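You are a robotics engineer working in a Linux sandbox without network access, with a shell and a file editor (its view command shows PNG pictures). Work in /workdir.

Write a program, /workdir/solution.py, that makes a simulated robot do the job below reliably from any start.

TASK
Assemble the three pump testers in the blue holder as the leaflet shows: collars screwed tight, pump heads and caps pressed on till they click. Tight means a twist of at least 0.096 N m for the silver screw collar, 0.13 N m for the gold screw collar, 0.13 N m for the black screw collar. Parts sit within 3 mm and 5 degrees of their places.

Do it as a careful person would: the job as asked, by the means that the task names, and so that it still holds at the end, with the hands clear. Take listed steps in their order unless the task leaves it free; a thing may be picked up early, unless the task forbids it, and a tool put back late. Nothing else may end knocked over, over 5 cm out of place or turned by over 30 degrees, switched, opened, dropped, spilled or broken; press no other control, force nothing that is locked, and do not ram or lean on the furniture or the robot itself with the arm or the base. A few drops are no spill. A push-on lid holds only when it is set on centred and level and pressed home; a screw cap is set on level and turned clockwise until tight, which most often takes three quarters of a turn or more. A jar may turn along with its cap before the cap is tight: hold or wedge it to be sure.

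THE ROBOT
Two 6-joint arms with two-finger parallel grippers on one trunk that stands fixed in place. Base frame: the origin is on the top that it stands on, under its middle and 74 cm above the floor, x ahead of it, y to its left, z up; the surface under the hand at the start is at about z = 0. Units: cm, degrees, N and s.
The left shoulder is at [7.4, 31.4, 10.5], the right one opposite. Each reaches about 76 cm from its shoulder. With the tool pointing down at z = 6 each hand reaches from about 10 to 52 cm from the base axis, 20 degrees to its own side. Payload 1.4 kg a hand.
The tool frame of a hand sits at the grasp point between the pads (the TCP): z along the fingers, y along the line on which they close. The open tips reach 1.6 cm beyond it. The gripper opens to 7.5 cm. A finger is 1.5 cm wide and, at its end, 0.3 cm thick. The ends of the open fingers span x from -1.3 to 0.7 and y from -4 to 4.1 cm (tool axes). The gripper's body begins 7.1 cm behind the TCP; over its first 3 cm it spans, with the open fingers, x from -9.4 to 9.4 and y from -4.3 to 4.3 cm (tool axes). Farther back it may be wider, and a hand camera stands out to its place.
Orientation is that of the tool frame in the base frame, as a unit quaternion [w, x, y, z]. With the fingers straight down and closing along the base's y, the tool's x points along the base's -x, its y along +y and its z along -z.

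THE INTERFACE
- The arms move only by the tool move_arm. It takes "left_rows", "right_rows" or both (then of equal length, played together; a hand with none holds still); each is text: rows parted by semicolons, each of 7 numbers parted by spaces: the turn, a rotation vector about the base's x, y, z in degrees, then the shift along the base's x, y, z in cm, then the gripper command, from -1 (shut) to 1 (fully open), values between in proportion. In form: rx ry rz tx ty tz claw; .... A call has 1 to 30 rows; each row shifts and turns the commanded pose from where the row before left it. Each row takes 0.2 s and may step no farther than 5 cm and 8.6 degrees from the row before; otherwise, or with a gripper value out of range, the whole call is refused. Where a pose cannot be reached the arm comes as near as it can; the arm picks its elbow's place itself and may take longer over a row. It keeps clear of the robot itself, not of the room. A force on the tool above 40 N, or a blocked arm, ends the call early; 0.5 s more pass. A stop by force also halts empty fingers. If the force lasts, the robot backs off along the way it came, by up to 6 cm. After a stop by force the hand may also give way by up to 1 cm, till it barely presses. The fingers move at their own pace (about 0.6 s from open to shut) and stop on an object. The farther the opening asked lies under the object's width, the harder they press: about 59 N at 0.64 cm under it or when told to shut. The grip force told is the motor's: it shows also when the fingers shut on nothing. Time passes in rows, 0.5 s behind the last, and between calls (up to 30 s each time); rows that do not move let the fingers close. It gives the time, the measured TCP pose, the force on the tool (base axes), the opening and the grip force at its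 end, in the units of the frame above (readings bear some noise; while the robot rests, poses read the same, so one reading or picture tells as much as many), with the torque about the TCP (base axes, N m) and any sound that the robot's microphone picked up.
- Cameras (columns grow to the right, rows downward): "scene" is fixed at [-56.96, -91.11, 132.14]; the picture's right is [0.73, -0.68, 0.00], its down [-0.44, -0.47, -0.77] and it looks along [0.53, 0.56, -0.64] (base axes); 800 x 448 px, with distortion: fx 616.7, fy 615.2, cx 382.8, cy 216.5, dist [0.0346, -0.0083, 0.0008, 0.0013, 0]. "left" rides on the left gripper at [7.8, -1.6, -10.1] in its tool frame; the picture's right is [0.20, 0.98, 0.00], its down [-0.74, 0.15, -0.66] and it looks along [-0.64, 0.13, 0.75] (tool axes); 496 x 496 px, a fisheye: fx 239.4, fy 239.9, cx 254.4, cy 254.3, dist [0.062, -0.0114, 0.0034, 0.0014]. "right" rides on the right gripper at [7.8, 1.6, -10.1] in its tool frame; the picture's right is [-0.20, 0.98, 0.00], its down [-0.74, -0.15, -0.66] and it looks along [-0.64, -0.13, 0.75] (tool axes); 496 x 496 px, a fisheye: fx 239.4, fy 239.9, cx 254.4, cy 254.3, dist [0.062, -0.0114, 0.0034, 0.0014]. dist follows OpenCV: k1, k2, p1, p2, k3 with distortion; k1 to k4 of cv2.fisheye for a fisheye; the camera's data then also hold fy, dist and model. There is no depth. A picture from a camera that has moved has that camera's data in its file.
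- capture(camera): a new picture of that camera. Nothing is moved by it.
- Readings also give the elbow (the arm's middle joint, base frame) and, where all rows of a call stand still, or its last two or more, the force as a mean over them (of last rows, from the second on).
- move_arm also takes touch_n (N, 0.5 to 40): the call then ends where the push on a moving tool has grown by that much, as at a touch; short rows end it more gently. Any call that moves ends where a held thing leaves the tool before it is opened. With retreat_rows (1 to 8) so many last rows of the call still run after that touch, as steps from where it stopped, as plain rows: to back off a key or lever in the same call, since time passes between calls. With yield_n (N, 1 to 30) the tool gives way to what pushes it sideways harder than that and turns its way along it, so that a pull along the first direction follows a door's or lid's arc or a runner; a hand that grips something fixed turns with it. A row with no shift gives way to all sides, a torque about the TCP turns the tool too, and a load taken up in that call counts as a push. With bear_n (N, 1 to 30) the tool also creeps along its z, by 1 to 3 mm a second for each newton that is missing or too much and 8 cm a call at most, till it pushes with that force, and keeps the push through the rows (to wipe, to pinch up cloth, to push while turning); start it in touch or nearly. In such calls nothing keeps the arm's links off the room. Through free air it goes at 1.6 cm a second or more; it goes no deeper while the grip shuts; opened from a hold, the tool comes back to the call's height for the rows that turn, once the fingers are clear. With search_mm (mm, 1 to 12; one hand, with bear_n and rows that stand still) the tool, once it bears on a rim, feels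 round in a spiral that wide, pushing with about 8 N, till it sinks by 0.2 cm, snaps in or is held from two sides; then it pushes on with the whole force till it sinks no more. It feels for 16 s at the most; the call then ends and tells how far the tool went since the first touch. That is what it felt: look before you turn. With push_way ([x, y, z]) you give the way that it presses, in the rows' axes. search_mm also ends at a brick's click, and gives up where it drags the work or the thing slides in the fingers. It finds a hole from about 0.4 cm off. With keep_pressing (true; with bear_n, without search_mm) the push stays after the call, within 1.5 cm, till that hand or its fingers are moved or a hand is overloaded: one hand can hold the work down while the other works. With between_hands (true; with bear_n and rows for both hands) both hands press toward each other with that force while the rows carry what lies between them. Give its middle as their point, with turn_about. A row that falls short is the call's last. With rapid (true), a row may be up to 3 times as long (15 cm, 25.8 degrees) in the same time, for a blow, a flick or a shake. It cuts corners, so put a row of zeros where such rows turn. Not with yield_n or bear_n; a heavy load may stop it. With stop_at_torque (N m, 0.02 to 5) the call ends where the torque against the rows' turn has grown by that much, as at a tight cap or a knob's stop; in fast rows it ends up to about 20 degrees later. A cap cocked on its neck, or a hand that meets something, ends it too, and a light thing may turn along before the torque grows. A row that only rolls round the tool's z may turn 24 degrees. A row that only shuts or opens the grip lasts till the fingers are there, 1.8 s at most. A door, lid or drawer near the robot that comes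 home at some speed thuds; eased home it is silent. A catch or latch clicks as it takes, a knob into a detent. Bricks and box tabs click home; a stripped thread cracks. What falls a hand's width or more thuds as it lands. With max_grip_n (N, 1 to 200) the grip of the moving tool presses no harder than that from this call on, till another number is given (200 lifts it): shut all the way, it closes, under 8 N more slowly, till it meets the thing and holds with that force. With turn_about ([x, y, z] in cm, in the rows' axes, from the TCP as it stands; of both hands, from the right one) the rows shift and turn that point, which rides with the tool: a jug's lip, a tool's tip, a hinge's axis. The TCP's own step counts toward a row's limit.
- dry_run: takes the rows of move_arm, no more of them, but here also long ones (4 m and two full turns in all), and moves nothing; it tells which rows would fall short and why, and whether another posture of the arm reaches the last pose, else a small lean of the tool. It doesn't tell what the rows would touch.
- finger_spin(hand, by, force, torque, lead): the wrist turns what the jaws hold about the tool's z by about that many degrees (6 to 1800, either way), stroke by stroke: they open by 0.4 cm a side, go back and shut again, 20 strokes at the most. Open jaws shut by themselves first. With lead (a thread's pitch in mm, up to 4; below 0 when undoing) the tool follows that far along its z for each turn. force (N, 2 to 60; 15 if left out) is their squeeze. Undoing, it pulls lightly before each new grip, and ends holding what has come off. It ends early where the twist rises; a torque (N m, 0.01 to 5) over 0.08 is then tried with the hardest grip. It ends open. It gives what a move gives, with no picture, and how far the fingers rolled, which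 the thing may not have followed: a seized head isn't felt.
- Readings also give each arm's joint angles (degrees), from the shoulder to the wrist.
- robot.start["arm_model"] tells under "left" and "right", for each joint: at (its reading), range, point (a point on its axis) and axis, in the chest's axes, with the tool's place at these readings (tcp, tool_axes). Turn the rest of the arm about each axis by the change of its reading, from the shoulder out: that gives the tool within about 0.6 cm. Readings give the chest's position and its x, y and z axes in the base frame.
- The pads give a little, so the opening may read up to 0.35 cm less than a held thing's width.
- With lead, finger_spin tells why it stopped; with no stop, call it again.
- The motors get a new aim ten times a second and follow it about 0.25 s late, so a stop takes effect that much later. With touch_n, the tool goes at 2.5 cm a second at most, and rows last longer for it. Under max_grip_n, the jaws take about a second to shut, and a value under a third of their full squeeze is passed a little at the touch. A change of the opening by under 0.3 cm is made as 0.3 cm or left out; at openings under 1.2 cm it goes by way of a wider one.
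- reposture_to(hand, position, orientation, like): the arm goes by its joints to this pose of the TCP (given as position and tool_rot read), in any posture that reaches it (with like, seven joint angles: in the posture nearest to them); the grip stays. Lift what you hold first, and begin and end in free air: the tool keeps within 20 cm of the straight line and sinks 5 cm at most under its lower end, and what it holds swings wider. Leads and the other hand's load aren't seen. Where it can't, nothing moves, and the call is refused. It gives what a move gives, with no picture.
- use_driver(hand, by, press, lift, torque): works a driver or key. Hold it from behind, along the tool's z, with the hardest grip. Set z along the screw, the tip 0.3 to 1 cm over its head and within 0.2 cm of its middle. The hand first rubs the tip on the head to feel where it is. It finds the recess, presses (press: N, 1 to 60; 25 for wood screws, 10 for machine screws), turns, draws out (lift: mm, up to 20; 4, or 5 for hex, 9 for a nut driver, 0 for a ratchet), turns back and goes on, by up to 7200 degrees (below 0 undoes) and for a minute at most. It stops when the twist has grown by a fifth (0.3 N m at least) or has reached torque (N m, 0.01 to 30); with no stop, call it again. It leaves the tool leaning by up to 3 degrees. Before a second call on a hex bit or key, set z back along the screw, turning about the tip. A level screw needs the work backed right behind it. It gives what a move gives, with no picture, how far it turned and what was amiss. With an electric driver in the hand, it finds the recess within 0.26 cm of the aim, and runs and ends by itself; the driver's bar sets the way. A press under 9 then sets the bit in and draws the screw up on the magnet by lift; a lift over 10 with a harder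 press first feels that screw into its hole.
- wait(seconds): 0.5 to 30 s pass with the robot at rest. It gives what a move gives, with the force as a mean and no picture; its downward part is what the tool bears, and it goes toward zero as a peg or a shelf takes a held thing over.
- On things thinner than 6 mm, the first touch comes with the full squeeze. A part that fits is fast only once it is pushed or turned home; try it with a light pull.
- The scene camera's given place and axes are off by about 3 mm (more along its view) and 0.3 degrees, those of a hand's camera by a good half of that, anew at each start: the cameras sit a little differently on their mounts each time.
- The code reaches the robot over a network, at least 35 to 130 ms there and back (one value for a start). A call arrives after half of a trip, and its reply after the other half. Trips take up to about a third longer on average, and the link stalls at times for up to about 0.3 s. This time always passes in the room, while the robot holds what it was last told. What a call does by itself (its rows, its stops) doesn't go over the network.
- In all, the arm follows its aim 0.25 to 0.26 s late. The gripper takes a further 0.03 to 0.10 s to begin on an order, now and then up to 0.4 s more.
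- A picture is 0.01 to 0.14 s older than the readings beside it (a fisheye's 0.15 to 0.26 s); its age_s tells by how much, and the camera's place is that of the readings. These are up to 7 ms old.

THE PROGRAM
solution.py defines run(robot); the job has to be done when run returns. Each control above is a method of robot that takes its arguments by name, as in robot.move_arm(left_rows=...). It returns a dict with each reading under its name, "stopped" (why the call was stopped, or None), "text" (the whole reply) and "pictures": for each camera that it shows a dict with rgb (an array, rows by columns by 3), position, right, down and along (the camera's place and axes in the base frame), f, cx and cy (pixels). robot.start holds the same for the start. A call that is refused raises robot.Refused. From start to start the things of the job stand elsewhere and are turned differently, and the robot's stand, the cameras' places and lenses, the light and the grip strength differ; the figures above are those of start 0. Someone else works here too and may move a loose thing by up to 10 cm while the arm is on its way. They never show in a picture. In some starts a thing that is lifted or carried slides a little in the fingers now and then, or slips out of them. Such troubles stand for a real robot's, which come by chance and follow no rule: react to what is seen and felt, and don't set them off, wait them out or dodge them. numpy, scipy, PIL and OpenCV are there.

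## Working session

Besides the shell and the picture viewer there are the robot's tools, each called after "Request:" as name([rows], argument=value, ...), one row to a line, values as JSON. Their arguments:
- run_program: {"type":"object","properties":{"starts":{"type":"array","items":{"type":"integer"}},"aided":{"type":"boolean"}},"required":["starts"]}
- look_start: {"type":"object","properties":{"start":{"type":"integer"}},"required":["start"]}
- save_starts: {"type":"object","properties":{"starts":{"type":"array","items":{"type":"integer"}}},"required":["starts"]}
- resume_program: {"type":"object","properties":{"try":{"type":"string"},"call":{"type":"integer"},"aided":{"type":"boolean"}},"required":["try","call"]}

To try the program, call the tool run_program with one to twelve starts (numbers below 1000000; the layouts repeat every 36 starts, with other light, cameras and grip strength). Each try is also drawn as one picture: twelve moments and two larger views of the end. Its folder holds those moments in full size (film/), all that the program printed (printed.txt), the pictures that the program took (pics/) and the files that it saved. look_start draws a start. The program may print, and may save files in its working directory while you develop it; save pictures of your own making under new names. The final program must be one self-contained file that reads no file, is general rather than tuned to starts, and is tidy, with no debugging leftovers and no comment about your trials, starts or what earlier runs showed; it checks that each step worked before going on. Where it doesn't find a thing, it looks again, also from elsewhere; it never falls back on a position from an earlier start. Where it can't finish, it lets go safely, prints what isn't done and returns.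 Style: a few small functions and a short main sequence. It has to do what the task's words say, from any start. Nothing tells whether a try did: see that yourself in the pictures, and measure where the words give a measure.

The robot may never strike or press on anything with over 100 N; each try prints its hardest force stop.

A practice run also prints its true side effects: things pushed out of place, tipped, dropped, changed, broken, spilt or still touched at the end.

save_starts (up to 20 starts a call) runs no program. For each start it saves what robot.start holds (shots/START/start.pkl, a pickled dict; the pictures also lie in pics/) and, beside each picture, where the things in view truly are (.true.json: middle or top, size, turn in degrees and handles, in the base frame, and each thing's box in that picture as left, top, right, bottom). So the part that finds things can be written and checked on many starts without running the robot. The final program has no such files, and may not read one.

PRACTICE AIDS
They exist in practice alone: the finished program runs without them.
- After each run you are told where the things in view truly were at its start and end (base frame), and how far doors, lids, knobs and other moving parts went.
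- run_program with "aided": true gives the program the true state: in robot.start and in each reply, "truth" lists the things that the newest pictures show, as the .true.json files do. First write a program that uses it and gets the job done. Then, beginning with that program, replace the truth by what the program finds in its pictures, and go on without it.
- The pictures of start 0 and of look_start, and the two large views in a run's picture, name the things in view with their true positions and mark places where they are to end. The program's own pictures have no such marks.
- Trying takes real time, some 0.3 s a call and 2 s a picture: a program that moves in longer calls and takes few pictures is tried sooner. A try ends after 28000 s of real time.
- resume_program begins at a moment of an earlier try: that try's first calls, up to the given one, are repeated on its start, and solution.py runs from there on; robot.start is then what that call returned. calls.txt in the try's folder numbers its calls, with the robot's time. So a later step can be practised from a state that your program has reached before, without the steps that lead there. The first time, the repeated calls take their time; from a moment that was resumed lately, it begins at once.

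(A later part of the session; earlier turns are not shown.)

Request:
run_program(starts=[144,146,147,149,150,152,153,155,156,158,159,161], aided=true)

```text
start 144: the program ran to its end; ended at 1044 s after 508 calls; force stops 1, the hardest at 42 N; side effects: none; picture: runs/044_start144/film.png
truly, at the start (base frame, cm): serum tester bottle middle [17.2, -17.8, 4.1], turned -126.0 degrees; short dip tube pump middle [38.0, 43.0, 8.5], turned -90.0 degrees; foundation tester bottle middle [7.9, 9.1, 4.6], turned -122.0 degrees; medium dip tube pump middle [38.0, 55.0, 8.0], turned -90.0 degrees; cleanser tester bottle middle [20.6, 11.1, 5.3], turned -100.0 degrees; long dip tube pump middle [38.0, 49.0, 7.3], turned -90.0 degrees; silver screw collar middle [38.8, 7.8, 0.9], turned -180.0 degrees; silver pump head middle [16.7, 20.6, 0.8], turned 100.0 degrees; silver rimmed cap middle [22.1, 54.2, 1.4], turned 144.0 degrees; gold screw collar middle [39.2, -12.5, 0.9], turned -171.0 degrees; gold pump head middle [15.1, 15.8, 0.8], turned 45.0 degrees; gold rimmed cap middle [37.5, 29.1, 1.6], turned -85.0 degrees; black screw collar middle [26.8, -7.7, 0.9], turned 69.0 degrees; black pump head middle [13.0, 45.3, 0.8], turned -45.0 degrees; black rimmed cap middle [38.0, 17.4, 1.8], turned -8.0 degrees; tester leaflet middle [54.1, -11.0, 13.3], turned -88.0 degrees
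truly, at the end (base frame, cm): serum tester bottle middle [31.6, 26.5, 4.7], turned -90.0 degrees; short dip tube pump middle [38.0, 43.0, 8.5], turned -90.0 degrees; foundation tester bottle middle [8.7, 3.9, 1.8], turned 58.0 degrees; medium dip tube pump middle [38.0, 55.0, 8.0], turned -90.0 degrees; cleanser tester bottle middle [31.6, 9.5, 5.9], turned 91.0 degrees; long dip tube pump middle [38.0, 49.0, 7.3], turned -90.0 degrees; silver pump head middle [16.7, 20.6, 0.8], turned 100.0 degrees; silver rimmed cap middle [22.1, 54.2, 1.4], turned 144.0 degrees; gold screw collar middle [39.2, -12.5, 0.9], turned -171.0 degrees; gold pump head middle [15.1, 15.8, 0.8], turned 45.0 degrees; gold rimmed cap middle [37.5, 29.1, 1.6], turned -85.0 degrees; black screw collar middle [26.8, -7.7, 0.9], turned 69.0 degrees; black rimmed cap middle [20.8, 40.5, 1.8], turned -4.0 degrees; carton leaflet middle [50.6, 41.0, 13.3], turned 90.0 degrees
truly, parts that move: brown shipping carton left top flap turns from 90 (shut) to 0 (open) degrees: 0 at the start, 0 to 0 on the way, 0 at the end; brown shipping carton front top flap turns from 90 (shut) to 0 (open) degrees: 0 at the start, 0 to 0 on the way, 0 at the end
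[508 1044] GIVE UP foundation bottle there is no way to take hold of the foundation bottle true [8.41 3.71 1.8 ] tilt 90 yaw 58.0 z [0.0, 3.5]
[508 1044] serum bottle OK 
[508 1044] foundation bottle FAILED true [8.41 3.71 1.8 ] tilt 90 yaw 58.0 z [0.0, 3.5]
[508 1044] cleanser bottle OK 
[508 1044] Not done: foundation bottle, serum pump, foundation pump, cleanser pump, serum collar, foundation collar, cleanser collar, serum head, foundation head, cleanser head, serum cap, foundation cap, cleanser cap
[508 1044] cbo0 sbo0 cpu 316

start 146: the program ran to its end; ended at 1646 s after 1104 calls; force stops 0; side effects: none; picture: runs/044_start146/film.png
truly, at the start (base frame, cm): serum tester bottle middle [29.7, -4.9, 4.1], turned -119.0 degrees; short dip tube pump middle [38.0, 43.0, 8.5], turned -90.0 degrees; foundation tester bottle middle [38.7, 11.0, 4.6], turned 89.0 degrees; medium dip tube pump middle [38.0, 55.0, 8.0], turned -90.0 degrees; cleanser tester bottle middle [21.4, 5.9, 5.3], turned 27.0 degrees; long dip tube pump middle [38.0, 49.0, 7.3], turned -90.0 degrees; silver screw collar middle [17.3, -12.9, 0.9], turned -146.0 degrees; silver pump head middle [18.5, 33.4, 0.8], turned -91.0 degrees; silver rimmed cap middle [29.9, 36.6, 1.4], turned 37.0 degrees; gold screw collar middle [25.6, -13.6, 0.9], turned 86.0 degrees; gold pump head middle [20.7, 44.0, 0.8], turned 180.0 degrees; gold rimmed cap middle [16.6, 19.5, 1.6], turned -72.0 degrees; black screw collar middle [29.7, -31.1, 0.9], turned 161.0 degrees; black pump head middle [23.1, 29.7, 0.8], turned -120.0 degrees; black rimmed cap middle [32.9, -13.3, 1.8], turned -119.0 degrees; carton leaflet middle [50.6, 41.0, 13.3], turned 90.0 degrees
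truly, at the end (base frame, cm): serum tester bottle middle [37.7, 7.1, 3.2], turned -103.0 degrees; short dip tube pump middle [38.0, 43.0, 8.5], turned -90.0 degrees; foundation tester bottle middle [37.4, 17.3, 1.8], turned -93.0 degrees; medium dip tube pump middle [38.0, 55.0, 8.0], turned -90.0 degrees; long dip tube pump middle [38.0, 49.0, 7.3], turned -90.0 degrees; silver screw collar middle [17.3, -12.9, 0.9], turned -146.0 degrees; silver pump head middle [18.5, 33.4, 0.8], turned -91.0 degrees; silver rimmed cap middle [29.9, 36.6, 1.4], turned 37.0 degrees; gold screw collar middle [25.6, -13.6, 0.9], turned 86.0 degrees; gold pump head middle [20.7, 44.0, 0.8], turned 180.0 degrees; gold rimmed cap middle [11.6, 19.5, 1.6], turned 178.0 degrees; black rimmed cap middle [32.9, -13.3, 1.8], turned -119.0 degrees; carton leaflet middle [50.6, 41.0, 13.3], turned 90.0 degrees
truly, parts that move: brown shipping carton front top flap turns from 90 (shut) to 0 (open) degrees: 0 at the start, 0 to 0 on the way, 0 at the end; brown shipping carton back top flap turns from 90 (shut) to 0 (open) degrees: 0 at the start, 0 to 0 on the way, 0 at the end; brown shipping carton left top flap turns from 90 (shut) to 0 (open) degrees: 0 at the start, 0 to 0 on the way, 0 at the end
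[661 979] GIVE UP serum bottle the cleanser bottle is not to be found true [38.07  7.38  3.2 ] tilt 127 yaw -103.0 z [-0.7, 7.0]
[879 1316] GIVE UP foundation bottle the cleanser bottle is not to be found true [37.77 17.58  1.8 ] tilt 90 yaw -93.0 z [0.0, 3.5]
[1101 1632] GIVE UP cleanser bottle the cleanser bottle is not to be found true [20.07 15.68  2.1 ] tilt 90 yaw 6.0 z [0.0, 4.2]
[1101 1632] serum bottle FAILED true [38.07  7.38  3.2 ] tilt 127 yaw -103.0 z [-0.7, 7.0]
[1101 1632] foundation bottle FAILED true [37.77 17.58  1.8 ] tilt 90 yaw -93.0 z [0.0, 3.5]
[1101 1632] cleanser bottle FAILED true [20.07 15.68  2.1 ] tilt 90 yaw 6.0 z [0.0, 4.2]
[1104 1646] Not done: serum bottle, foundation bottle, cleanser bottle, serum pump, foundation pump, cleanser pump, serum collar, foundation collar, cleanser collar, serum head, foundation head, cleanser head, serum cap, foundation cap, cleanser cap
[1104 1646] cpu 294

start 147: the program ran to its end; ended at 1663 s after 966 calls; force stops 0; side effects: none; picture: runs/044_start147/film.png
truly, at the start (base frame, cm): serum tester bottle middle [5.9, 15.5, 4.1], turned -11.0 degrees; short dip tube pump middle [38.0, 43.0, 8.5], turned -90.0 degrees; foundation tester bottle middle [22.3, -17.3, 4.6], turned -172.0 degrees; medium dip tube pump middle [38.0, 55.0, 8.0], turned -90.0 degrees; cleanser tester bottle middle [14.9, -17.1, 5.3], turned 123.0 degrees; long dip tube pump middle [38.0, 49.0, 7.3], turned -90.0 degrees; silver screw collar middle [39.6, 13.5, 0.9], turned -94.0 degrees; silver pump head middle [23.6, 10.9, 0.8], turned 111.0 degrees; silver rimmed cap middle [28.4, 42.0, 1.4], turned -167.0 degrees; gold screw collar middle [15.1, 10.1, 0.9], turned 37.0 degrees; gold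 pump head middle [18.1, 20.4, 0.8], turned -29.0 degrees; gold rimmed cap middle [27.8, 58.3, 1.6], turned 63.0 degrees; black screw collar middle [33.0, -7.8, 0.9], turned -10.0 degrees; black pump head middle [20.6, 43.5, 0.8], turned -114.0 degrees; black rimmed cap middle [12.2, 0.8, 1.8], turned -31.0 degrees; tester leaflet middle [53.6, -4.7, 13.3], turned -89.0 degrees
truly, at the end (base frame, cm): serum tester bottle middle [14.8, 36.9, 1.5], turned -7.0 degrees; short dip tube pump middle [38.0, 43.0, 8.5], turned -90.0 degrees; foundation tester bottle middle [33.3, 15.3, 5.0], turned 21.0 degrees; medium dip tube pump middle [38.0, 55.0, 8.0], turned -90.0 degrees; cleanser tester bottle middle [31.6, 9.5, 5.9], turned 90.0 degrees; long dip tube pump middle [38.0, 49.0, 7.3], turned -90.0 degrees; silver screw collar middle [39.6, 13.5, 0.9], turned -94.0 degrees; silver pump head middle [23.6, 10.9, 0.8], turned 111.0 degrees; silver rimmed cap middle [28.4, 42.0, 1.4], turned -167.0 degrees; gold screw collar middle [15.1, 10.1, 0.9], turned 37.0 degrees; gold pump head middle [18.1, 20.4, 0.8], turned -29.0 degrees; gold rimmed cap middle [27.8, 58.3, 1.6], turned 63.0 degrees; black screw collar middle [33.0, -7.8, 0.9], turned -10.0 degrees; black pump head middle [20.6, 43.5, 0.8], turned -114.0 degrees; black rimmed cap middle [12.2, 0.8, 1.8], turned -31.0 degrees; carton leaflet middle [50.6, 41.0, 13.3], turned 90.0 degrees
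[790 1338] GIVE UP serum bottle the foundation bottle is not to be found true [14.56 37.05  1.5 ] tilt 90 yaw -7.0 z [0.0, 3.0]
[963 1638] GIVE UP foundation bottle the foundation bottle is not to be found true [33.06 15.45  5.  ] tilt 90 yaw 21.0 z [3.2, 6.7]
[963 1638] serum bottle FAILED true [14.56 37.05  1.5 ] tilt 90 yaw -7.0 z [0.0, 3.0]
[963 1638] foundation bottle FAILED true [33.06 15.45  5.  ] tilt 90 yaw 21.0 z [3.2, 6.7]
[963 1638] cleanser bottle OK 
[966 1663] Not done: serum bottle, foundation bottle, serum pump, foundation pump, cleanser pump, serum collar, foundation collar, cleanser collar, serum head, foundation head, cleanser head, serum cap, foundation cap, cleanser cap
[966 1663] cbo6 cpu 410

start 149: the program ran to its end; ended at 964 s after 625 calls; force stops 0; side effects: none; picture: runs/044_start149/film.png
truly, at the start (base frame, cm): serum tester bottle middle [14.6, -22.8, 4.1], turned 43.0 degrees; short dip tube pump middle [38.0, 3.0, 8.5], turned -90.0 degrees; foundation tester bottle middle [31.8, -52.7, 4.6], turned -44.0 degrees; medium dip tube pump middle [38.0, 15.0, 8.0], turned -90.0 degrees; cleanser tester bottle middle [48.5, -71.5, 5.3], turned 115.0 degrees; long dip tube pump middle [38.0, 9.0, 7.3], turned -90.0 degrees; silver screw collar middle [37.0, -21.8, 0.9], turned 166.0 degrees; silver pump head middle [6.7, 8.5, 0.8], turned 70.0 degrees; silver rimmed cap middle [30.7, -0.5, 1.4], turned 75.0 degrees; gold screw collar middle [18.8, -44.7, 0.9], turned -172.0 degrees; gold pump head middle [15.6, -14.3, 0.8], turned -82.0 degrees; gold rimmed cap middle [22.5, -3.5, 1.6], turned -86.0 degrees; black screw collar middle [39.4, -30.4, 0.9], turned -51.0 degrees; black pump head middle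 [18.0, 6.7, 0.8], turned 109.0 degrees; black rimmed cap middle [14.3, -52.1, 1.8], turned 44.0 degrees; tester leaflet middle [53.9, -44.5, 13.3], turned -90.0 degrees
truly, at the end (base frame, cm): serum tester bottle middle [15.2, -15.6, 1.5], turned -82.0 degrees; short dip tube pump middle [38.0, 3.0, 8.5], turned -90.0 degrees; foundation tester bottle middle [31.7, -21.9, 5.2], turned -90.0 degrees; medium dip tube pump middle [38.0, 15.0, 8.0], turned -90.0 degrees; cleanser tester bottle middle [31.6, -30.5, 5.9], turned -91.0 degrees; long dip tube pump middle [38.0, 9.0, 7.3], turned -90.0 degrees; silver screw collar middle [29.8, -64.3, 0.9], turned 88.0 degrees; silver pump head middle [6.7, 8.5, 0.8], turned 70.0 degrees; silver rimmed cap middle [30.7, -0.5, 1.4], turned 75.0 degrees; gold screw collar middle [18.8, -44.7, 0.9], turned -172.0 degrees; gold pump head middle [19.9, -10.5, 0.8], turned -6.0 degrees; gold rimmed cap middle [22.5, -3.5, 1.6], turned -86.0 degrees; black screw collar middle [39.4, -30.4, 0.9], turned -51.0 degrees; black pump head middle [18.0, 6.7, 0.8], turned 109.0 degrees; black rimmed cap middle [14.3, -52.1, 1.8], turned 44.0 degrees; tester leaflet middle [53.9, -44.5, 13.3], turned -90.0 degrees
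[362 515] GIVE UP serum bottle the serum bottle is not to be found true [ 15.5  -15.59   1.5 ] tilt 90 yaw -82.0 z [0.0, 3.0]
[622 957] serum bottle FAILED true [ 15.5  -15.59   1.5 ] tilt 90 yaw -82.0 z [0.0, 3.0]
[622 957] foundation bottle OK 
[622 957] cleanser bottle OK 
[625 964] Not done: serum bottle, serum pump, foundation pump, cleanser pump, serum collar, foundation collar, cleanser collar, serum head, foundation head, cleanser head, serum cap, foundation cap, cleanser cap
[625 964] fbo0 cbo0 cpu 234

start 150: the program ran to its end; ended at 984 s after 682 calls; force stops 0; side effects: none; picture: runs/044_start150/film.png
truly, at the start (base frame, cm): serum tester bottle middle [26.8, -8.1, 4.1], turned -91.0 degrees; short dip tube pump middle [33.0, 38.0, 8.5], turned -90.0 degrees; foundation tester bottle middle [15.7, -29.5, 4.6], turned 4.0 degrees; medium dip tube pump middle [33.0, 50.0, 8.0], turned -90.0 degrees; cleanser tester bottle middle [17.4, -11.5, 5.3], turned -152.0 degrees; long dip tube pump middle [33.0, 44.0, 7.3], turned -90.0 degrees; silver screw collar middle [23.7, -16.8, 0.9], turned 126.0 degrees; silver pump head middle [33.0, 18.7, 0.8], turned -5.0 degrees; silver rimmed cap middle [16.6, 0.3, 1.4], turned -160.0 degrees; gold screw collar middle [12.0, 16.2, 0.9], turned -86.0 degrees; gold pump head middle [18.4, 15.3, 0.8], turned 51.0 degrees; gold rimmed cap middle [25.4, 56.3, 1.6], turned -172.0 degrees; black screw collar middle [34.6, -0.9, 0.9], turned 162.0 degrees; black pump head middle [13.2, 24.9, 0.8], turned 177.0 degrees; black rimmed cap middle [33.0, 7.8, 1.8], turned -114.0 degrees; tester leaflet middle [49.3, -13.3, 13.3], turned -91.0 degrees
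truly, at the end (base frame, cm): serum tester bottle middle [26.6, 21.5, 4.7], turned 89.0 degrees; short dip tube pump middle [33.0, 38.0, 8.5], turned -90.0 degrees; foundation tester bottle middle [34.2, 26.8, 1.9], turned 0.0 degrees; medium dip tube pump middle [33.0, 50.0, 8.0], turned -90.0 degrees; cleanser tester bottle middle [26.6, 4.5, 5.9], turned 89.0 degrees; long dip tube pump middle [33.0, 44.0, 7.3], turned -90.0 degrees; silver screw collar middle [23.7, -16.8, 0.9], turned 126.0 degrees; silver pump head middle [31.3, 19.3, 0.8], turned 8.0 degrees; silver rimmed cap middle [19.1, 4.8, 1.4], turned -140.0 degrees; gold screw collar middle [12.0, 16.2, 0.9], turned -86.0 degrees; gold pump head middle [18.4, 15.3, 0.8], turned 51.0 degrees; gold rimmed cap middle [25.4, 56.3, 1.6], turned -172.0 degrees; black screw collar middle [34.6, -0.9, 0.9], turned 162.0 degrees; black pump head middle [23.1, 44.5, 0.8], turned -96.0 degrees; black rimmed cap middle [36.6, 5.8, 1.8], turned -14.0 degrees; carton leaflet middle [45.9, 36.1, 13.3], turned 90.0 degrees
[679 952] GIVE UP foundation bottle there is no way to take hold of the foundation bottle true [33.6  26.97  1.9 ] tilt 91 yaw 0.0 z [0.0, 3.8]
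[679 952] serum bottle OK 
[679 952] foundation bottle FAILED true [33.6  26.97  1.9 ] tilt 91 yaw 0.0 z [0.0, 3.8]
[679 952] cleanser bottle OK 
[682 984] Not done: foundation bottle, serum pump, foundation pump, cleanser pump, serum collar, foundation collar, cleanser collar, serum head, foundation head, cleanser head, serum cap, foundation cap, cleanser cap
[682 984] cbo0 sbo0 cpu 270

start 152: the program ran to its end; ended at 1596 s after 726 calls; force stops 0; side effects: none; picture: runs/044_start152/film.png
truly, at the start (base frame, cm): serum tester bottle middle [23.7, -30.2, 4.1], turned 106.0 degrees; short dip tube pump middle [38.0, 23.0, 8.5], turned -90.0 degrees; foundation tester bottle middle [24.4, -15.4, 4.6], turned 154.0 degrees; medium dip tube pump middle [38.0, 35.0, 8.0], turned -90.0 degrees; cleanser tester bottle middle [16.4, -46.8, 5.3], turned 94.0 degrees; long dip tube pump middle [38.0, 29.0, 7.3], turned -90.0 degrees; silver screw collar middle [19.0, -36.6, 0.9], turned 144.0 degrees; silver pump head middle [13.8, 33.4, 0.8], turned 65.0 degrees; silver rimmed cap middle [21.6, 14.8, 1.4], turned -132.0 degrees; gold screw collar middle [40.0, -10.9, 0.9], turned 102.0 degrees; gold pump head middle [13.1, 21.5, 0.8], turned 108.0 degrees; gold rimmed cap middle [14.9, 0.9, 1.6], turned -13.0 degrees; black screw collar middle [15.9, -11.7, 0.9], turned -18.0 degrees; black pump head middle [23.4, 32.3, 0.8], turned -111.0 degrees; black rimmed cap middle [31.9, -39.1, 1.8], turned 144.0 degrees; tester leaflet middle [54.1, -23.4, 13.3], turned -90.0 degrees
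truly, at the end (base frame, cm): serum tester bottle middle [29.4, -32.2, 1.5], turned -42.0 degrees; short dip tube pump middle [38.0, 23.0, 8.5], turned -90.0 degrees; foundation tester bottle middle [31.6, -2.0, 5.2], turned -89.0 degrees; medium dip tube pump middle [38.0, 35.0, 8.0], turned -90.0 degrees; cleanser tester bottle middle [15.3, -35.0, 2.1], turned -82.0 degrees; long dip tube pump middle [38.0, 29.0, 7.3], turned -90.0 degrees; silver screw collar middle [20.1, -34.4, 0.9], turned 144.0 degrees; silver pump head middle [13.8, 33.4, 0.8], turned 65.0 degrees; gold screw collar middle [40.0, -10.9, 0.9], turned 102.0 degrees; gold pump head middle [13.1, 21.5, 0.8], turned 108.0 degrees; gold rimmed cap middle [14.9, 0.9, 1.6], turned -13.0 degrees; black screw collar middle [15.6, -9.7, 0.9], turned -23.0 degrees; black rimmed cap middle [31.9, -39.1, 1.8], turned 144.0 degrees; tester leaflet middle [54.1, -23.4, 13.3], turned -90.0 degrees; carton leaflet middle [50.6, 21.0, 13.3], turned 90.0 degrees
[426 988] GIVE UP serum bottle too many true [ 28.04 -32.27   1.5 ] tilt 90 yaw -42.0 z [0.0, 3.0]
[723 1563] GIVE UP cleanser bottle there is no way to take hold of the cleanser bottle true [ 13.94 -35.07   2.1 ] tilt 90 yaw -82.0 z [0.0, 4.2]
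[723 1563] serum bottle FAILED true [ 28.04 -32.27   1.5 ] tilt 90 yaw -42.0 z [0.0, 3.0]
[723 1563] foundation bottle OK 
[723 1563] cleanser bottle FAILED true [ 13.94 -35.07   2.1 ] tilt 90 yaw -82.0 z [0.0, 4.2]
[726 1596] Not done: serum bottle, cleanser bottle, serum pump, foundation pump, cleanser pump, serum collar, foundation collar, cleanser collar, serum head, foundation head, cleanser head, serum cap, foundation cap, cleanser cap
[726 1596] ! ! ! ! fbo0 cpu 437

start 153: the program ran to its end; ended at 1155 s after 716 calls; force stops 0; side effects: none; picture: runs/044_start153/film.png
truly, at the start (base frame, cm): short dip tube pump middle [38.0, 13.0, 8.5], turned -90.0 degrees; foundation tester bottle middle [26.5, -46.6, 4.6], turned 152.0 degrees; medium dip tube pump middle [38.0, 25.0, 8.0], turned -90.0 degrees; cleanser tester bottle middle [17.6, -46.5, 5.3], turned 108.0 degrees; long dip tube pump middle [38.0, 19.0, 7.3], turned -90.0 degrees; silver screw collar middle [18.2, -10.5, 0.9], turned -130.0 degrees; silver pump head middle [27.1, 14.5, 0.8], turned -18.0 degrees; silver rimmed cap middle [16.9, 11.5, 1.4], turned -151.0 degrees; gold screw collar middle [15.3, -2.0, 0.9], turned 89.0 degrees; gold pump head middle [23.9, -1.3, 0.8], turned -164.0 degrees; gold rimmed cap middle [20.4, 21.1, 1.6], turned 70.0 degrees; black screw collar middle [39.3, -60.6, 0.9], turned -62.0 degrees; black pump head middle [30.5, 15.7, 0.8], turned 180.0 degrees; black rimmed cap middle [39.1, -28.2, 1.8], turned -28.0 degrees; tester leaflet middle [54.1, -33.2, 13.3], turned -88.0 degrees; carton leaflet middle [50.6, 11.0, 13.3], turned 90.0 degrees
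truly, at the end (base frame, cm): serum tester bottle middle [31.6, -3.6, 4.7], turned 90.0 degrees; short dip tube pump middle [38.0, 13.0, 8.5], turned -90.0 degrees; foundation tester bottle middle [31.6, -12.1, 5.2], turned -90.0 degrees; medium dip tube pump middle [38.0, 25.0, 8.0], turned -90.0 degrees; cleanser tester bottle middle [31.6, -20.4, 5.9], turned 90.0 degrees; long dip tube pump middle [38.0, 19.0, 7.3], turned -90.0 degrees; silver screw collar middle [18.2, -10.5, 0.9], turned -130.0 degrees; silver pump head middle [27.1, 14.5, 0.8], turned -18.0 degrees; silver rimmed cap middle [16.9, 11.5, 1.4], turned -151.0 degrees; gold screw collar middle [15.3, -2.0, 0.9], turned 89.0 degrees; gold pump head middle [23.9, -1.3, 0.8], turned -164.0 degrees; gold rimmed cap middle [20.4, 21.1, 1.6], turned 70.0 degrees; black screw collar middle [39.3, -60.6, 0.9], turned -62.0 degrees; black pump head middle [30.5, 15.7, 0.8], turned 180.0 degrees; black rimmed cap middle [36.2, -37.3, 1.8], turned 66.0 degrees; tester leaflet middle [54.6, -33.3, 13.3], turned -89.0 degrees
truly, parts that move: brown shipping carton left top flap turns from 90 (shut) to 0 (open) degrees: 0 at the start, 0 to 0 on the way, 0 at the end
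[713 1148] serum bottle OK 
[713 1148] foundation bottle OK 
[713 1148] cleanser bottle OK 
[716 1155] Not done: serum pump, foundation pump, cleanser pump, serum collar, foundation collar, cleanser collar, serum head, foundation head, cleanser head, serum cap, foundation cap, cleanser cap
[716 1155] cbo0 sbo1 fbo0 cpu 224

start 155: the program ran to its end; ended at 999 s after 628 calls; force stops 0; side effects: none; picture: runs/044_start155/film.png
truly, at the start (base frame, cm): serum tester bottle middle [27.3, -28.5, 4.1], turned -153.0 degrees; short dip tube pump middle [38.0, 23.0, 8.5], turned -90.0 degrees; foundation tester bottle middle [36.9, -35.1, 4.6], turned 176.0 degrees; medium dip tube pump middle [38.0, 35.0, 8.0], turned -90.0 degrees; cleanser tester bottle middle [17.2, -34.3, 5.3], turned 176.0 degrees; long dip tube pump middle [38.0, 29.0, 7.3], turned -90.0 degrees; silver screw collar middle [21.6, -24.0, 0.9], turned 168.0 degrees; silver pump head middle [29.9, 38.4, 0.8], turned 80.0 degrees; silver rimmed cap middle [8.8, 4.9, 1.4], turned 167.0 degrees; gold screw collar middle [18.8, 2.8, 0.9], turned 45.0 degrees; gold pump head middle [29.1, 32.0, 0.8], turned -137.0 degrees; gold rimmed cap middle [33.1, 18.8, 1.6], turned -130.0 degrees; black screw collar middle [34.9, -25.4, 0.9], turned -11.0 degrees; black pump head middle [16.6, 10.9, 0.8], turned -87.0 degrees; black rimmed cap middle [20.2, -3.8, 1.8], turned 103.0 degrees; tester leaflet middle [53.4, -25.0, 13.3], turned -90.0 degrees
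truly, at the end (base frame, cm): serum tester bottle middle [31.7, 6.5, 4.7], turned -90.0 degrees; short dip tube pump middle [38.0, 23.0, 8.5], turned -90.0 degrees; foundation tester bottle middle [31.6, -2.0, 5.2], turned 91.0 degrees; medium dip tube pump middle [38.0, 35.0, 8.0], turned -90.0 degrees; cleanser tester bottle middle [31.7, -10.4, 5.9], turned -90.0 degrees; silver screw collar middle [21.6, -24.0, 0.9], turned 168.0 degrees; silver pump head middle [29.9, 38.4, 0.8], turned 80.0 degrees; silver rimmed cap middle [8.8, 4.9, 1.4], turned 167.0 degrees; gold screw collar middle [18.8, 2.8, 0.9], turned 45.0 degrees; black screw collar middle [34.9, -25.4, 0.9], turned -11.0 degrees; black pump head middle [16.6, 10.9, 0.8], turned -87.0 degrees; black rimmed cap middle [20.2, -3.8, 1.8], turned 103.0 degrees; tester leaflet middle [53.7, -25.0, 13.3], turned -90.0 degrees
truly, parts that move: brown shipping carton front top flap turns from 90 (shut) to 0 (open) degrees: 0 at the start, 0 to 0 on the way, 0 at the end; brown shipping carton back top flap turns from 90 (shut) to 0 (open) degrees: 0 at the start, 0 to 0 on the way, 0 at the end
[625 992] serum bottle OK 
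[625 992] foundation bottle OK 
[625 992] cleanser bottle OK 
[628 999] Not done: serum pump, foundation pump, cleanser pump, serum collar, foundation collar, cleanser collar, serum head, foundation head, cleanser head, serum cap, foundation cap, cleanser cap
[628 999] ! sbo1 cbo0 ! ! fbo1 cpu 140

start 156: the program ran to its end; ended at 852 s after 463 calls; force stops 0; side effects: none; picture: runs/044_start156/film.png
truly, at the start (base frame, cm): serum tester bottle middle [19.3, -45.0, 4.1], turned 176.0 degrees; short dip tube pump middle [38.0, 13.0, 8.5], turned -90.0 degrees; foundation tester bottle middle [27.2, -42.2, 4.6], turned -19.0 degrees; medium dip tube pump middle [38.0, 25.0, 8.0], turned -90.0 degrees; cleanser tester bottle middle [25.2, -35.2, 5.3], turned -105.0 degrees; long dip tube pump middle [38.0, 19.0, 7.3], turned -90.0 degrees; silver screw collar middle [22.3, -54.6, 0.9], turned -145.0 degrees; silver pump head middle [5.4, 12.5, 0.8], turned 131.0 degrees; silver rimmed cap middle [18.4, -5.0, 1.4], turned 95.0 degrees; gold screw collar middle [12.7, -13.1, 0.9], turned 50.0 degrees; gold pump head middle [23.7, -0.7, 0.8], turned -24.0 degrees; gold rimmed cap middle [13.1, 5.5, 1.6], turned 156.0 degrees; black screw collar middle [11.3, -50.3, 0.9], turned 26.0 degrees; black pump head middle [20.2, 20.9, 0.8], turned -147.0 degrees; tester leaflet middle [50.0, -34.2, 13.3], turned -86.0 degrees; carton leaflet middle [50.6, 11.0, 13.3], turned 90.0 degrees
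truly, at the end (base frame, cm): serum tester bottle middle [31.6, -3.4, 4.7], turned -90.0 degrees; short dip tube pump middle [38.0, 13.0, 8.5], turned -90.0 degrees; foundation tester bottle middle [37.6, -48.4, 1.8], turned 127.0 degrees; medium dip tube pump middle [38.0, 25.0, 8.0], turned -90.0 degrees; long dip tube pump middle [38.0, 19.0, 7.3], turned -90.0 degrees; silver screw collar middle [22.3, -54.6, 0.9], turned -145.0 degrees; gold screw collar middle [12.7, -13.1, 0.9], turned 50.0 degrees; black screw collar middle [11.3, -50.3, 0.9], turned 26.0 degrees; black pump head middle [20.2, 20.9, 0.8], turned -147.0 degrees; black rimmed cap middle [13.4, -23.0, 1.8], turned 96.0 degrees; tester leaflet middle [50.1, -34.1, 13.3], turned -86.0 degrees
[460 816] GIVE UP foundation bottle there is no way to take hold of the foundation bottle true [ 37.95 -48.57   1.8 ] tilt 90 yaw 127.0 z [0.0, 3.5]
[460 816] serum bottle OK 
[460 816] foundation bottle FAILED true [ 37.95 -48.57   1.8 ] tilt 90 yaw 127.0 z [0.0, 3.5]
[460 816] cleanser bottle OK 
[463 852] Not done: foundation bottle, serum pump, foundation pump, cleanser pump, serum collar, foundation collar, cleanser collar, serum head, foundation head, cleanser head, serum cap, foundation cap, cleanser cap
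[463 852] sbo0 cbo0 cpu 208

start 158: the program ran to its end; ended at 1181 s after 692 calls; force stops 0; side effects: none; picture: runs/044_start158/film.png
truly, at the start (base frame, cm): serum tester bottle middle [40.9, -14.8, 4.1], turned -77.0 degrees; short dip tube pump middle [38.0, 33.0, 8.5], turned -90.0 degrees; foundation tester bottle middle [38.2, -37.6, 4.6], turned -89.0 degrees; medium dip tube pump middle [38.0, 45.0, 8.0], turned -90.0 degrees; cleanser tester bottle middle [30.6, -13.1, 5.3], turned -42.0 degrees; long dip tube pump middle [38.0, 39.0, 7.3], turned -90.0 degrees; silver screw collar middle [20.1, -15.0, 0.9], turned -93.0 degrees; silver pump head middle [20.7, 23.5, 0.8], turned -24.0 degrees; silver rimmed cap middle [19.4, 3.2, 1.4], turned 33.0 degrees; gold screw collar middle [27.2, -29.4, 0.9], turned 114.0 degrees; gold pump head middle [30.6, 55.3, 0.8], turned -65.0 degrees; gold rimmed cap middle [9.9, 14.8, 1.6], turned -94.0 degrees; black screw collar middle [12.2, -2.3, 0.9], turned -93.0 degrees; black pump head middle [20.1, 40.4, 0.8], turned -15.0 degrees; black rimmed cap middle [36.7, -22.5, 1.8], turned 142.0 degrees; tester leaflet middle [54.2, -18.4, 13.3], turned -89.0 degrees
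truly, at the end (base frame, cm): serum tester bottle middle [43.4, -9.7, 3.6], turned -118.0 degrees; short dip tube pump middle [38.0, 33.0, 8.5], turned -90.0 degrees; foundation tester bottle middle [23.6, 0.5, 3.3], turned 101.0 degrees; medium dip tube pump middle [38.0, 45.0, 8.0], turned -90.0 degrees; cleanser tester bottle middle [31.6, -0.5, 5.9], turned 90.0 degrees; long dip tube pump middle [38.0, 39.0, 7.3], turned -90.0 degrees; silver screw collar middle [20.1, -15.0, 0.9], turned -93.0 degrees; silver pump head middle [20.7, 23.5, 0.8], turned -24.0 degrees; silver rimmed cap middle [19.4, 3.2, 1.4], turned 33.0 degrees; gold screw collar middle [27.2, -29.4, 0.9], turned 114.0 degrees; gold pump head middle [30.6, 55.3, 0.8], turned -65.0 degrees; gold rimmed cap middle [9.9, 14.8, 1.6], turned -94.0 degrees; black screw collar middle [12.2, -2.3, 0.9], turned -93.0 degrees; black pump head middle [20.1, 40.4, 0.8], turned -15.0 degrees; black rimmed cap middle [36.7, -22.5, 1.8], turned 142.0 degrees; carton leaflet middle [50.6, 31.0, 13.3], turned 90.0 degrees
truly, parts that move: brown shipping carton left top flap turns from 90 (shut) to 0 (open) degrees: 0 at the start, 0 to 0 on the way, 0 at the end; brown shipping carton back top flap turns from 90 (shut) to 0 (open) degrees: 0 at the start, 0 to 0 on the way, 0 at the end; brown shipping carton front top flap turns from 90 (shut) to 0 (open) degrees: 0 at the start, 0 to 0 on the way, 0 at the end
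[380 608] GIVE UP foundation bottle the foundation bottle is not to be found true [24.99  0.54  3.3 ] tilt 121 yaw 101.0 z [-0.7, 7.4]
[637 1054] GIVE UP serum bottle the serum bottle is not to be found true [44.79 -9.76  3.6 ] tilt 52 yaw -118.0 z [-0.1, 7.3]
[689 1173] serum bottle FAILED true [44.79 -9.76  3.6 ] tilt 52 yaw -118.0 z [-0.1, 7.3]
[689 1173] foundation bottle FAILED true [24.99  0.44  3.3 ] tilt 122 yaw 101.0 z [-0.7, 7.4]
[689 1173] cleanser bottle OK 
[692 1180] Not done: serum bottle, foundation bottle, serum pump, foundation pump, cleanser pump, serum collar, foundation collar, cleanser collar, serum head, foundation head, cleanser head, serum cap, foundation cap, cleanser cap
[692 1180] cbo2 cpu 260

start 159: the program ran to its end; ended at 1500 s after 826 calls; force stops 0; side effects: none; picture: runs/044_start159/film.png
truly, at the start (base frame, cm): serum tester bottle middle [28.5, -27.0, 4.1], turned 174.0 degrees; short dip tube pump middle [38.0, 38.0, 8.5], turned -90.0 degrees; foundation tester bottle middle [22.8, -17.9, 4.6], turned 14.0 degrees; medium dip tube pump middle [38.0, 50.0, 8.0], turned -90.0 degrees; cleanser tester bottle middle [40.0, 2.7, 5.3], turned 73.0 degrees; long dip tube pump middle [38.0, 44.0, 7.3], turned -90.0 degrees; silver screw collar middle [16.0, 11.2, 0.9], turned 40.0 degrees; silver pump head middle [39.7, 8.7, 0.8], turned -47.0 degrees; silver rimmed cap middle [22.6, 11.7, 1.4], turned -173.0 degrees; gold screw collar middle [33.8, -22.1, 0.9], turned 133.0 degrees; gold pump head middle [14.3, 46.4, 0.8], turned 98.0 degrees; gold rimmed cap middle [20.1, 52.5, 1.6], turned 173.0 degrees; black screw collar middle [31.1, -8.0, 0.9], turned 35.0 degrees; black pump head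 middle [37.5, 15.0, 0.8], turned -63.0 degrees; black rimmed cap middle [10.8, -6.3, 1.8], turned 38.0 degrees; tester leaflet middle [54.5, -11.8, 13.3], turned -89.0 degrees
truly, at the end (base frame, cm): serum tester bottle middle [36.8, 14.8, 1.5], turned 90.0 degrees; foundation tester bottle middle [31.6, 13.0, 5.2], turned -90.0 degrees; medium dip tube pump middle [38.0, 50.0, 8.0], turned -90.0 degrees; cleanser tester bottle middle [31.6, 4.5, 5.9], turned -90.0 degrees; long dip tube pump middle [38.0, 44.0, 7.3], turned -90.0 degrees; silver screw collar middle [16.0, 11.2, 0.9], turned 40.0 degrees; silver pump head middle [51.5, 14.1, 0.8], turned -20.0 degrees; silver rimmed cap middle [22.6, 11.7, 1.4], turned -173.0 degrees; gold screw collar middle [33.8, -22.1, 0.9], turned 133.0 degrees; gold pump head middle [14.3, 46.4, 0.8], turned 98.0 degrees; gold rimmed cap middle [20.1, 52.5, 1.6], turned 173.0 degrees; black screw collar middle [32.0, -12.8, 0.9], turned 79.0 degrees; black pump head middle [28.0, 41.4, 0.8], turned -110.0 degrees; black rimmed cap middle [10.8, -6.3, 1.8], turned 38.0 degrees; carton leaflet middle [51.8, 35.8, 13.3], turned 91.0 degrees
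truly, parts that move: brown shipping carton back top flap turns from 90 (shut) to 0 (open) degrees: 0 at the start, 0 to 0 on the way, 0 at the end; brown shipping carton front top flap turns from 90 (shut) to 0 (open) degrees: 0 at the start, 0 to 0 on the way, 0 at the end; brown shipping carton left top flap turns from 90 (shut) to 0 (open) degrees: 0 at the start, 0 to 0 on the way, 0 at the end
[548 889] GIVE UP serum bottle the serum bottle is not to be found true [36.88 14.61  1.5 ] tilt 90 yaw 83.0 z [0.0, 3.0]
[823 1492] serum bottle FAILED true [36.38 14.81  1.5 ] tilt 90 yaw 90.0 z [0.0, 3.0]
[823 1492] foundation bottle OK 
[823 1492] cleanser bottle OK 
[826 1500] Not done: serum bottle, serum pump, foundation pump, cleanser pump, serum collar, foundation collar, cleanser collar, serum head, foundation head, cleanser head, serum cap, foundation cap, cleanser cap
[826 1500] fbo2 cbo1 cpu 322

start 161: the program did not end by itself; ended at 449 s after 322 calls; force stops 0; side effects: none; picture: runs/044_start161/film.png
truly, at the start (base frame, cm): serum tester bottle middle [19.9, -22.6, 4.1], turned 12.0 degrees; short dip tube pump middle [38.0, 23.0, 8.5], turned -90.0 degrees; foundation tester bottle middle [39.4, -8.6, 4.6], turned -149.0 degrees; medium dip tube pump middle [38.0, 35.0, 8.0], turned -90.0 degrees; cleanser tester bottle middle [27.7, -21.7, 5.3], turned -37.0 degrees; long dip tube pump middle [38.0, 29.0, 7.3], turned -90.0 degrees; silver screw collar middle [20.9, -44.1, 0.9], turned 148.0 degrees; silver pump head middle [13.3, 0.7, 0.8], turned 92.0 degrees; silver rimmed cap middle [10.5, 9.2, 1.4], turned -15.0 degrees; gold screw collar middle [17.6, -3.9, 0.9], turned -85.0 degrees; gold pump head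 middle [29.8, 21.4, 0.8], turned 117.0 degrees; gold rimmed cap middle [19.5, 31.0, 1.6], turned 8.0 degrees; black screw collar middle [29.2, -28.0, 0.9], turned -9.0 degrees; black pump head middle [31.8, 17.5, 0.8], turned -76.0 degrees; black rimmed cap middle [19.7, 3.3, 1.8], turned -38.0 degrees; tester leaflet middle [54.5, -28.7, 13.3], turned -88.0 degrees
truly, at the end (base frame, cm): serum tester bottle middle [19.9, -22.6, 4.1], turned 12.0 degrees; short dip tube pump middle [38.0, 23.0, 8.5], turned -90.0 degrees; foundation tester bottle middle [29.3, -12.2, 5.0], turned 55.0 degrees; medium dip tube pump middle [38.0, 35.0, 8.0], turned -90.0 degrees; cleanser tester bottle middle [27.7, -21.7, 5.3], turned -37.0 degrees; long dip tube pump middle [38.0, 29.0, 7.3], turned -90.0 degrees; silver screw collar middle [20.9, -44.1, 0.9], turned 148.0 degrees; silver rimmed cap middle [10.5, 9.2, 1.4], turned -15.0 degrees; gold pump head middle [29.8, 21.4, 0.8], turned 117.0 degrees; black screw collar middle [29.2, -28.0, 0.9], turned -9.0 degrees; black pump head middle [31.8, 17.5, 0.8], turned -76.0 degrees; black rimmed cap middle [19.7, 3.3, 1.8], turned -38.0 degrees; carton leaflet middle [50.6, 21.0, 13.3], turned 90.0 degrees; label feeder middle [77.9, 41.5, 3.8], turned 90.0 degrees; shipping label middle [80.5, 41.5, 7.5], turned 90.0 degrees; red tape gun middle [78.1, 26.1, 2.9], turned -170.0 degrees
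```

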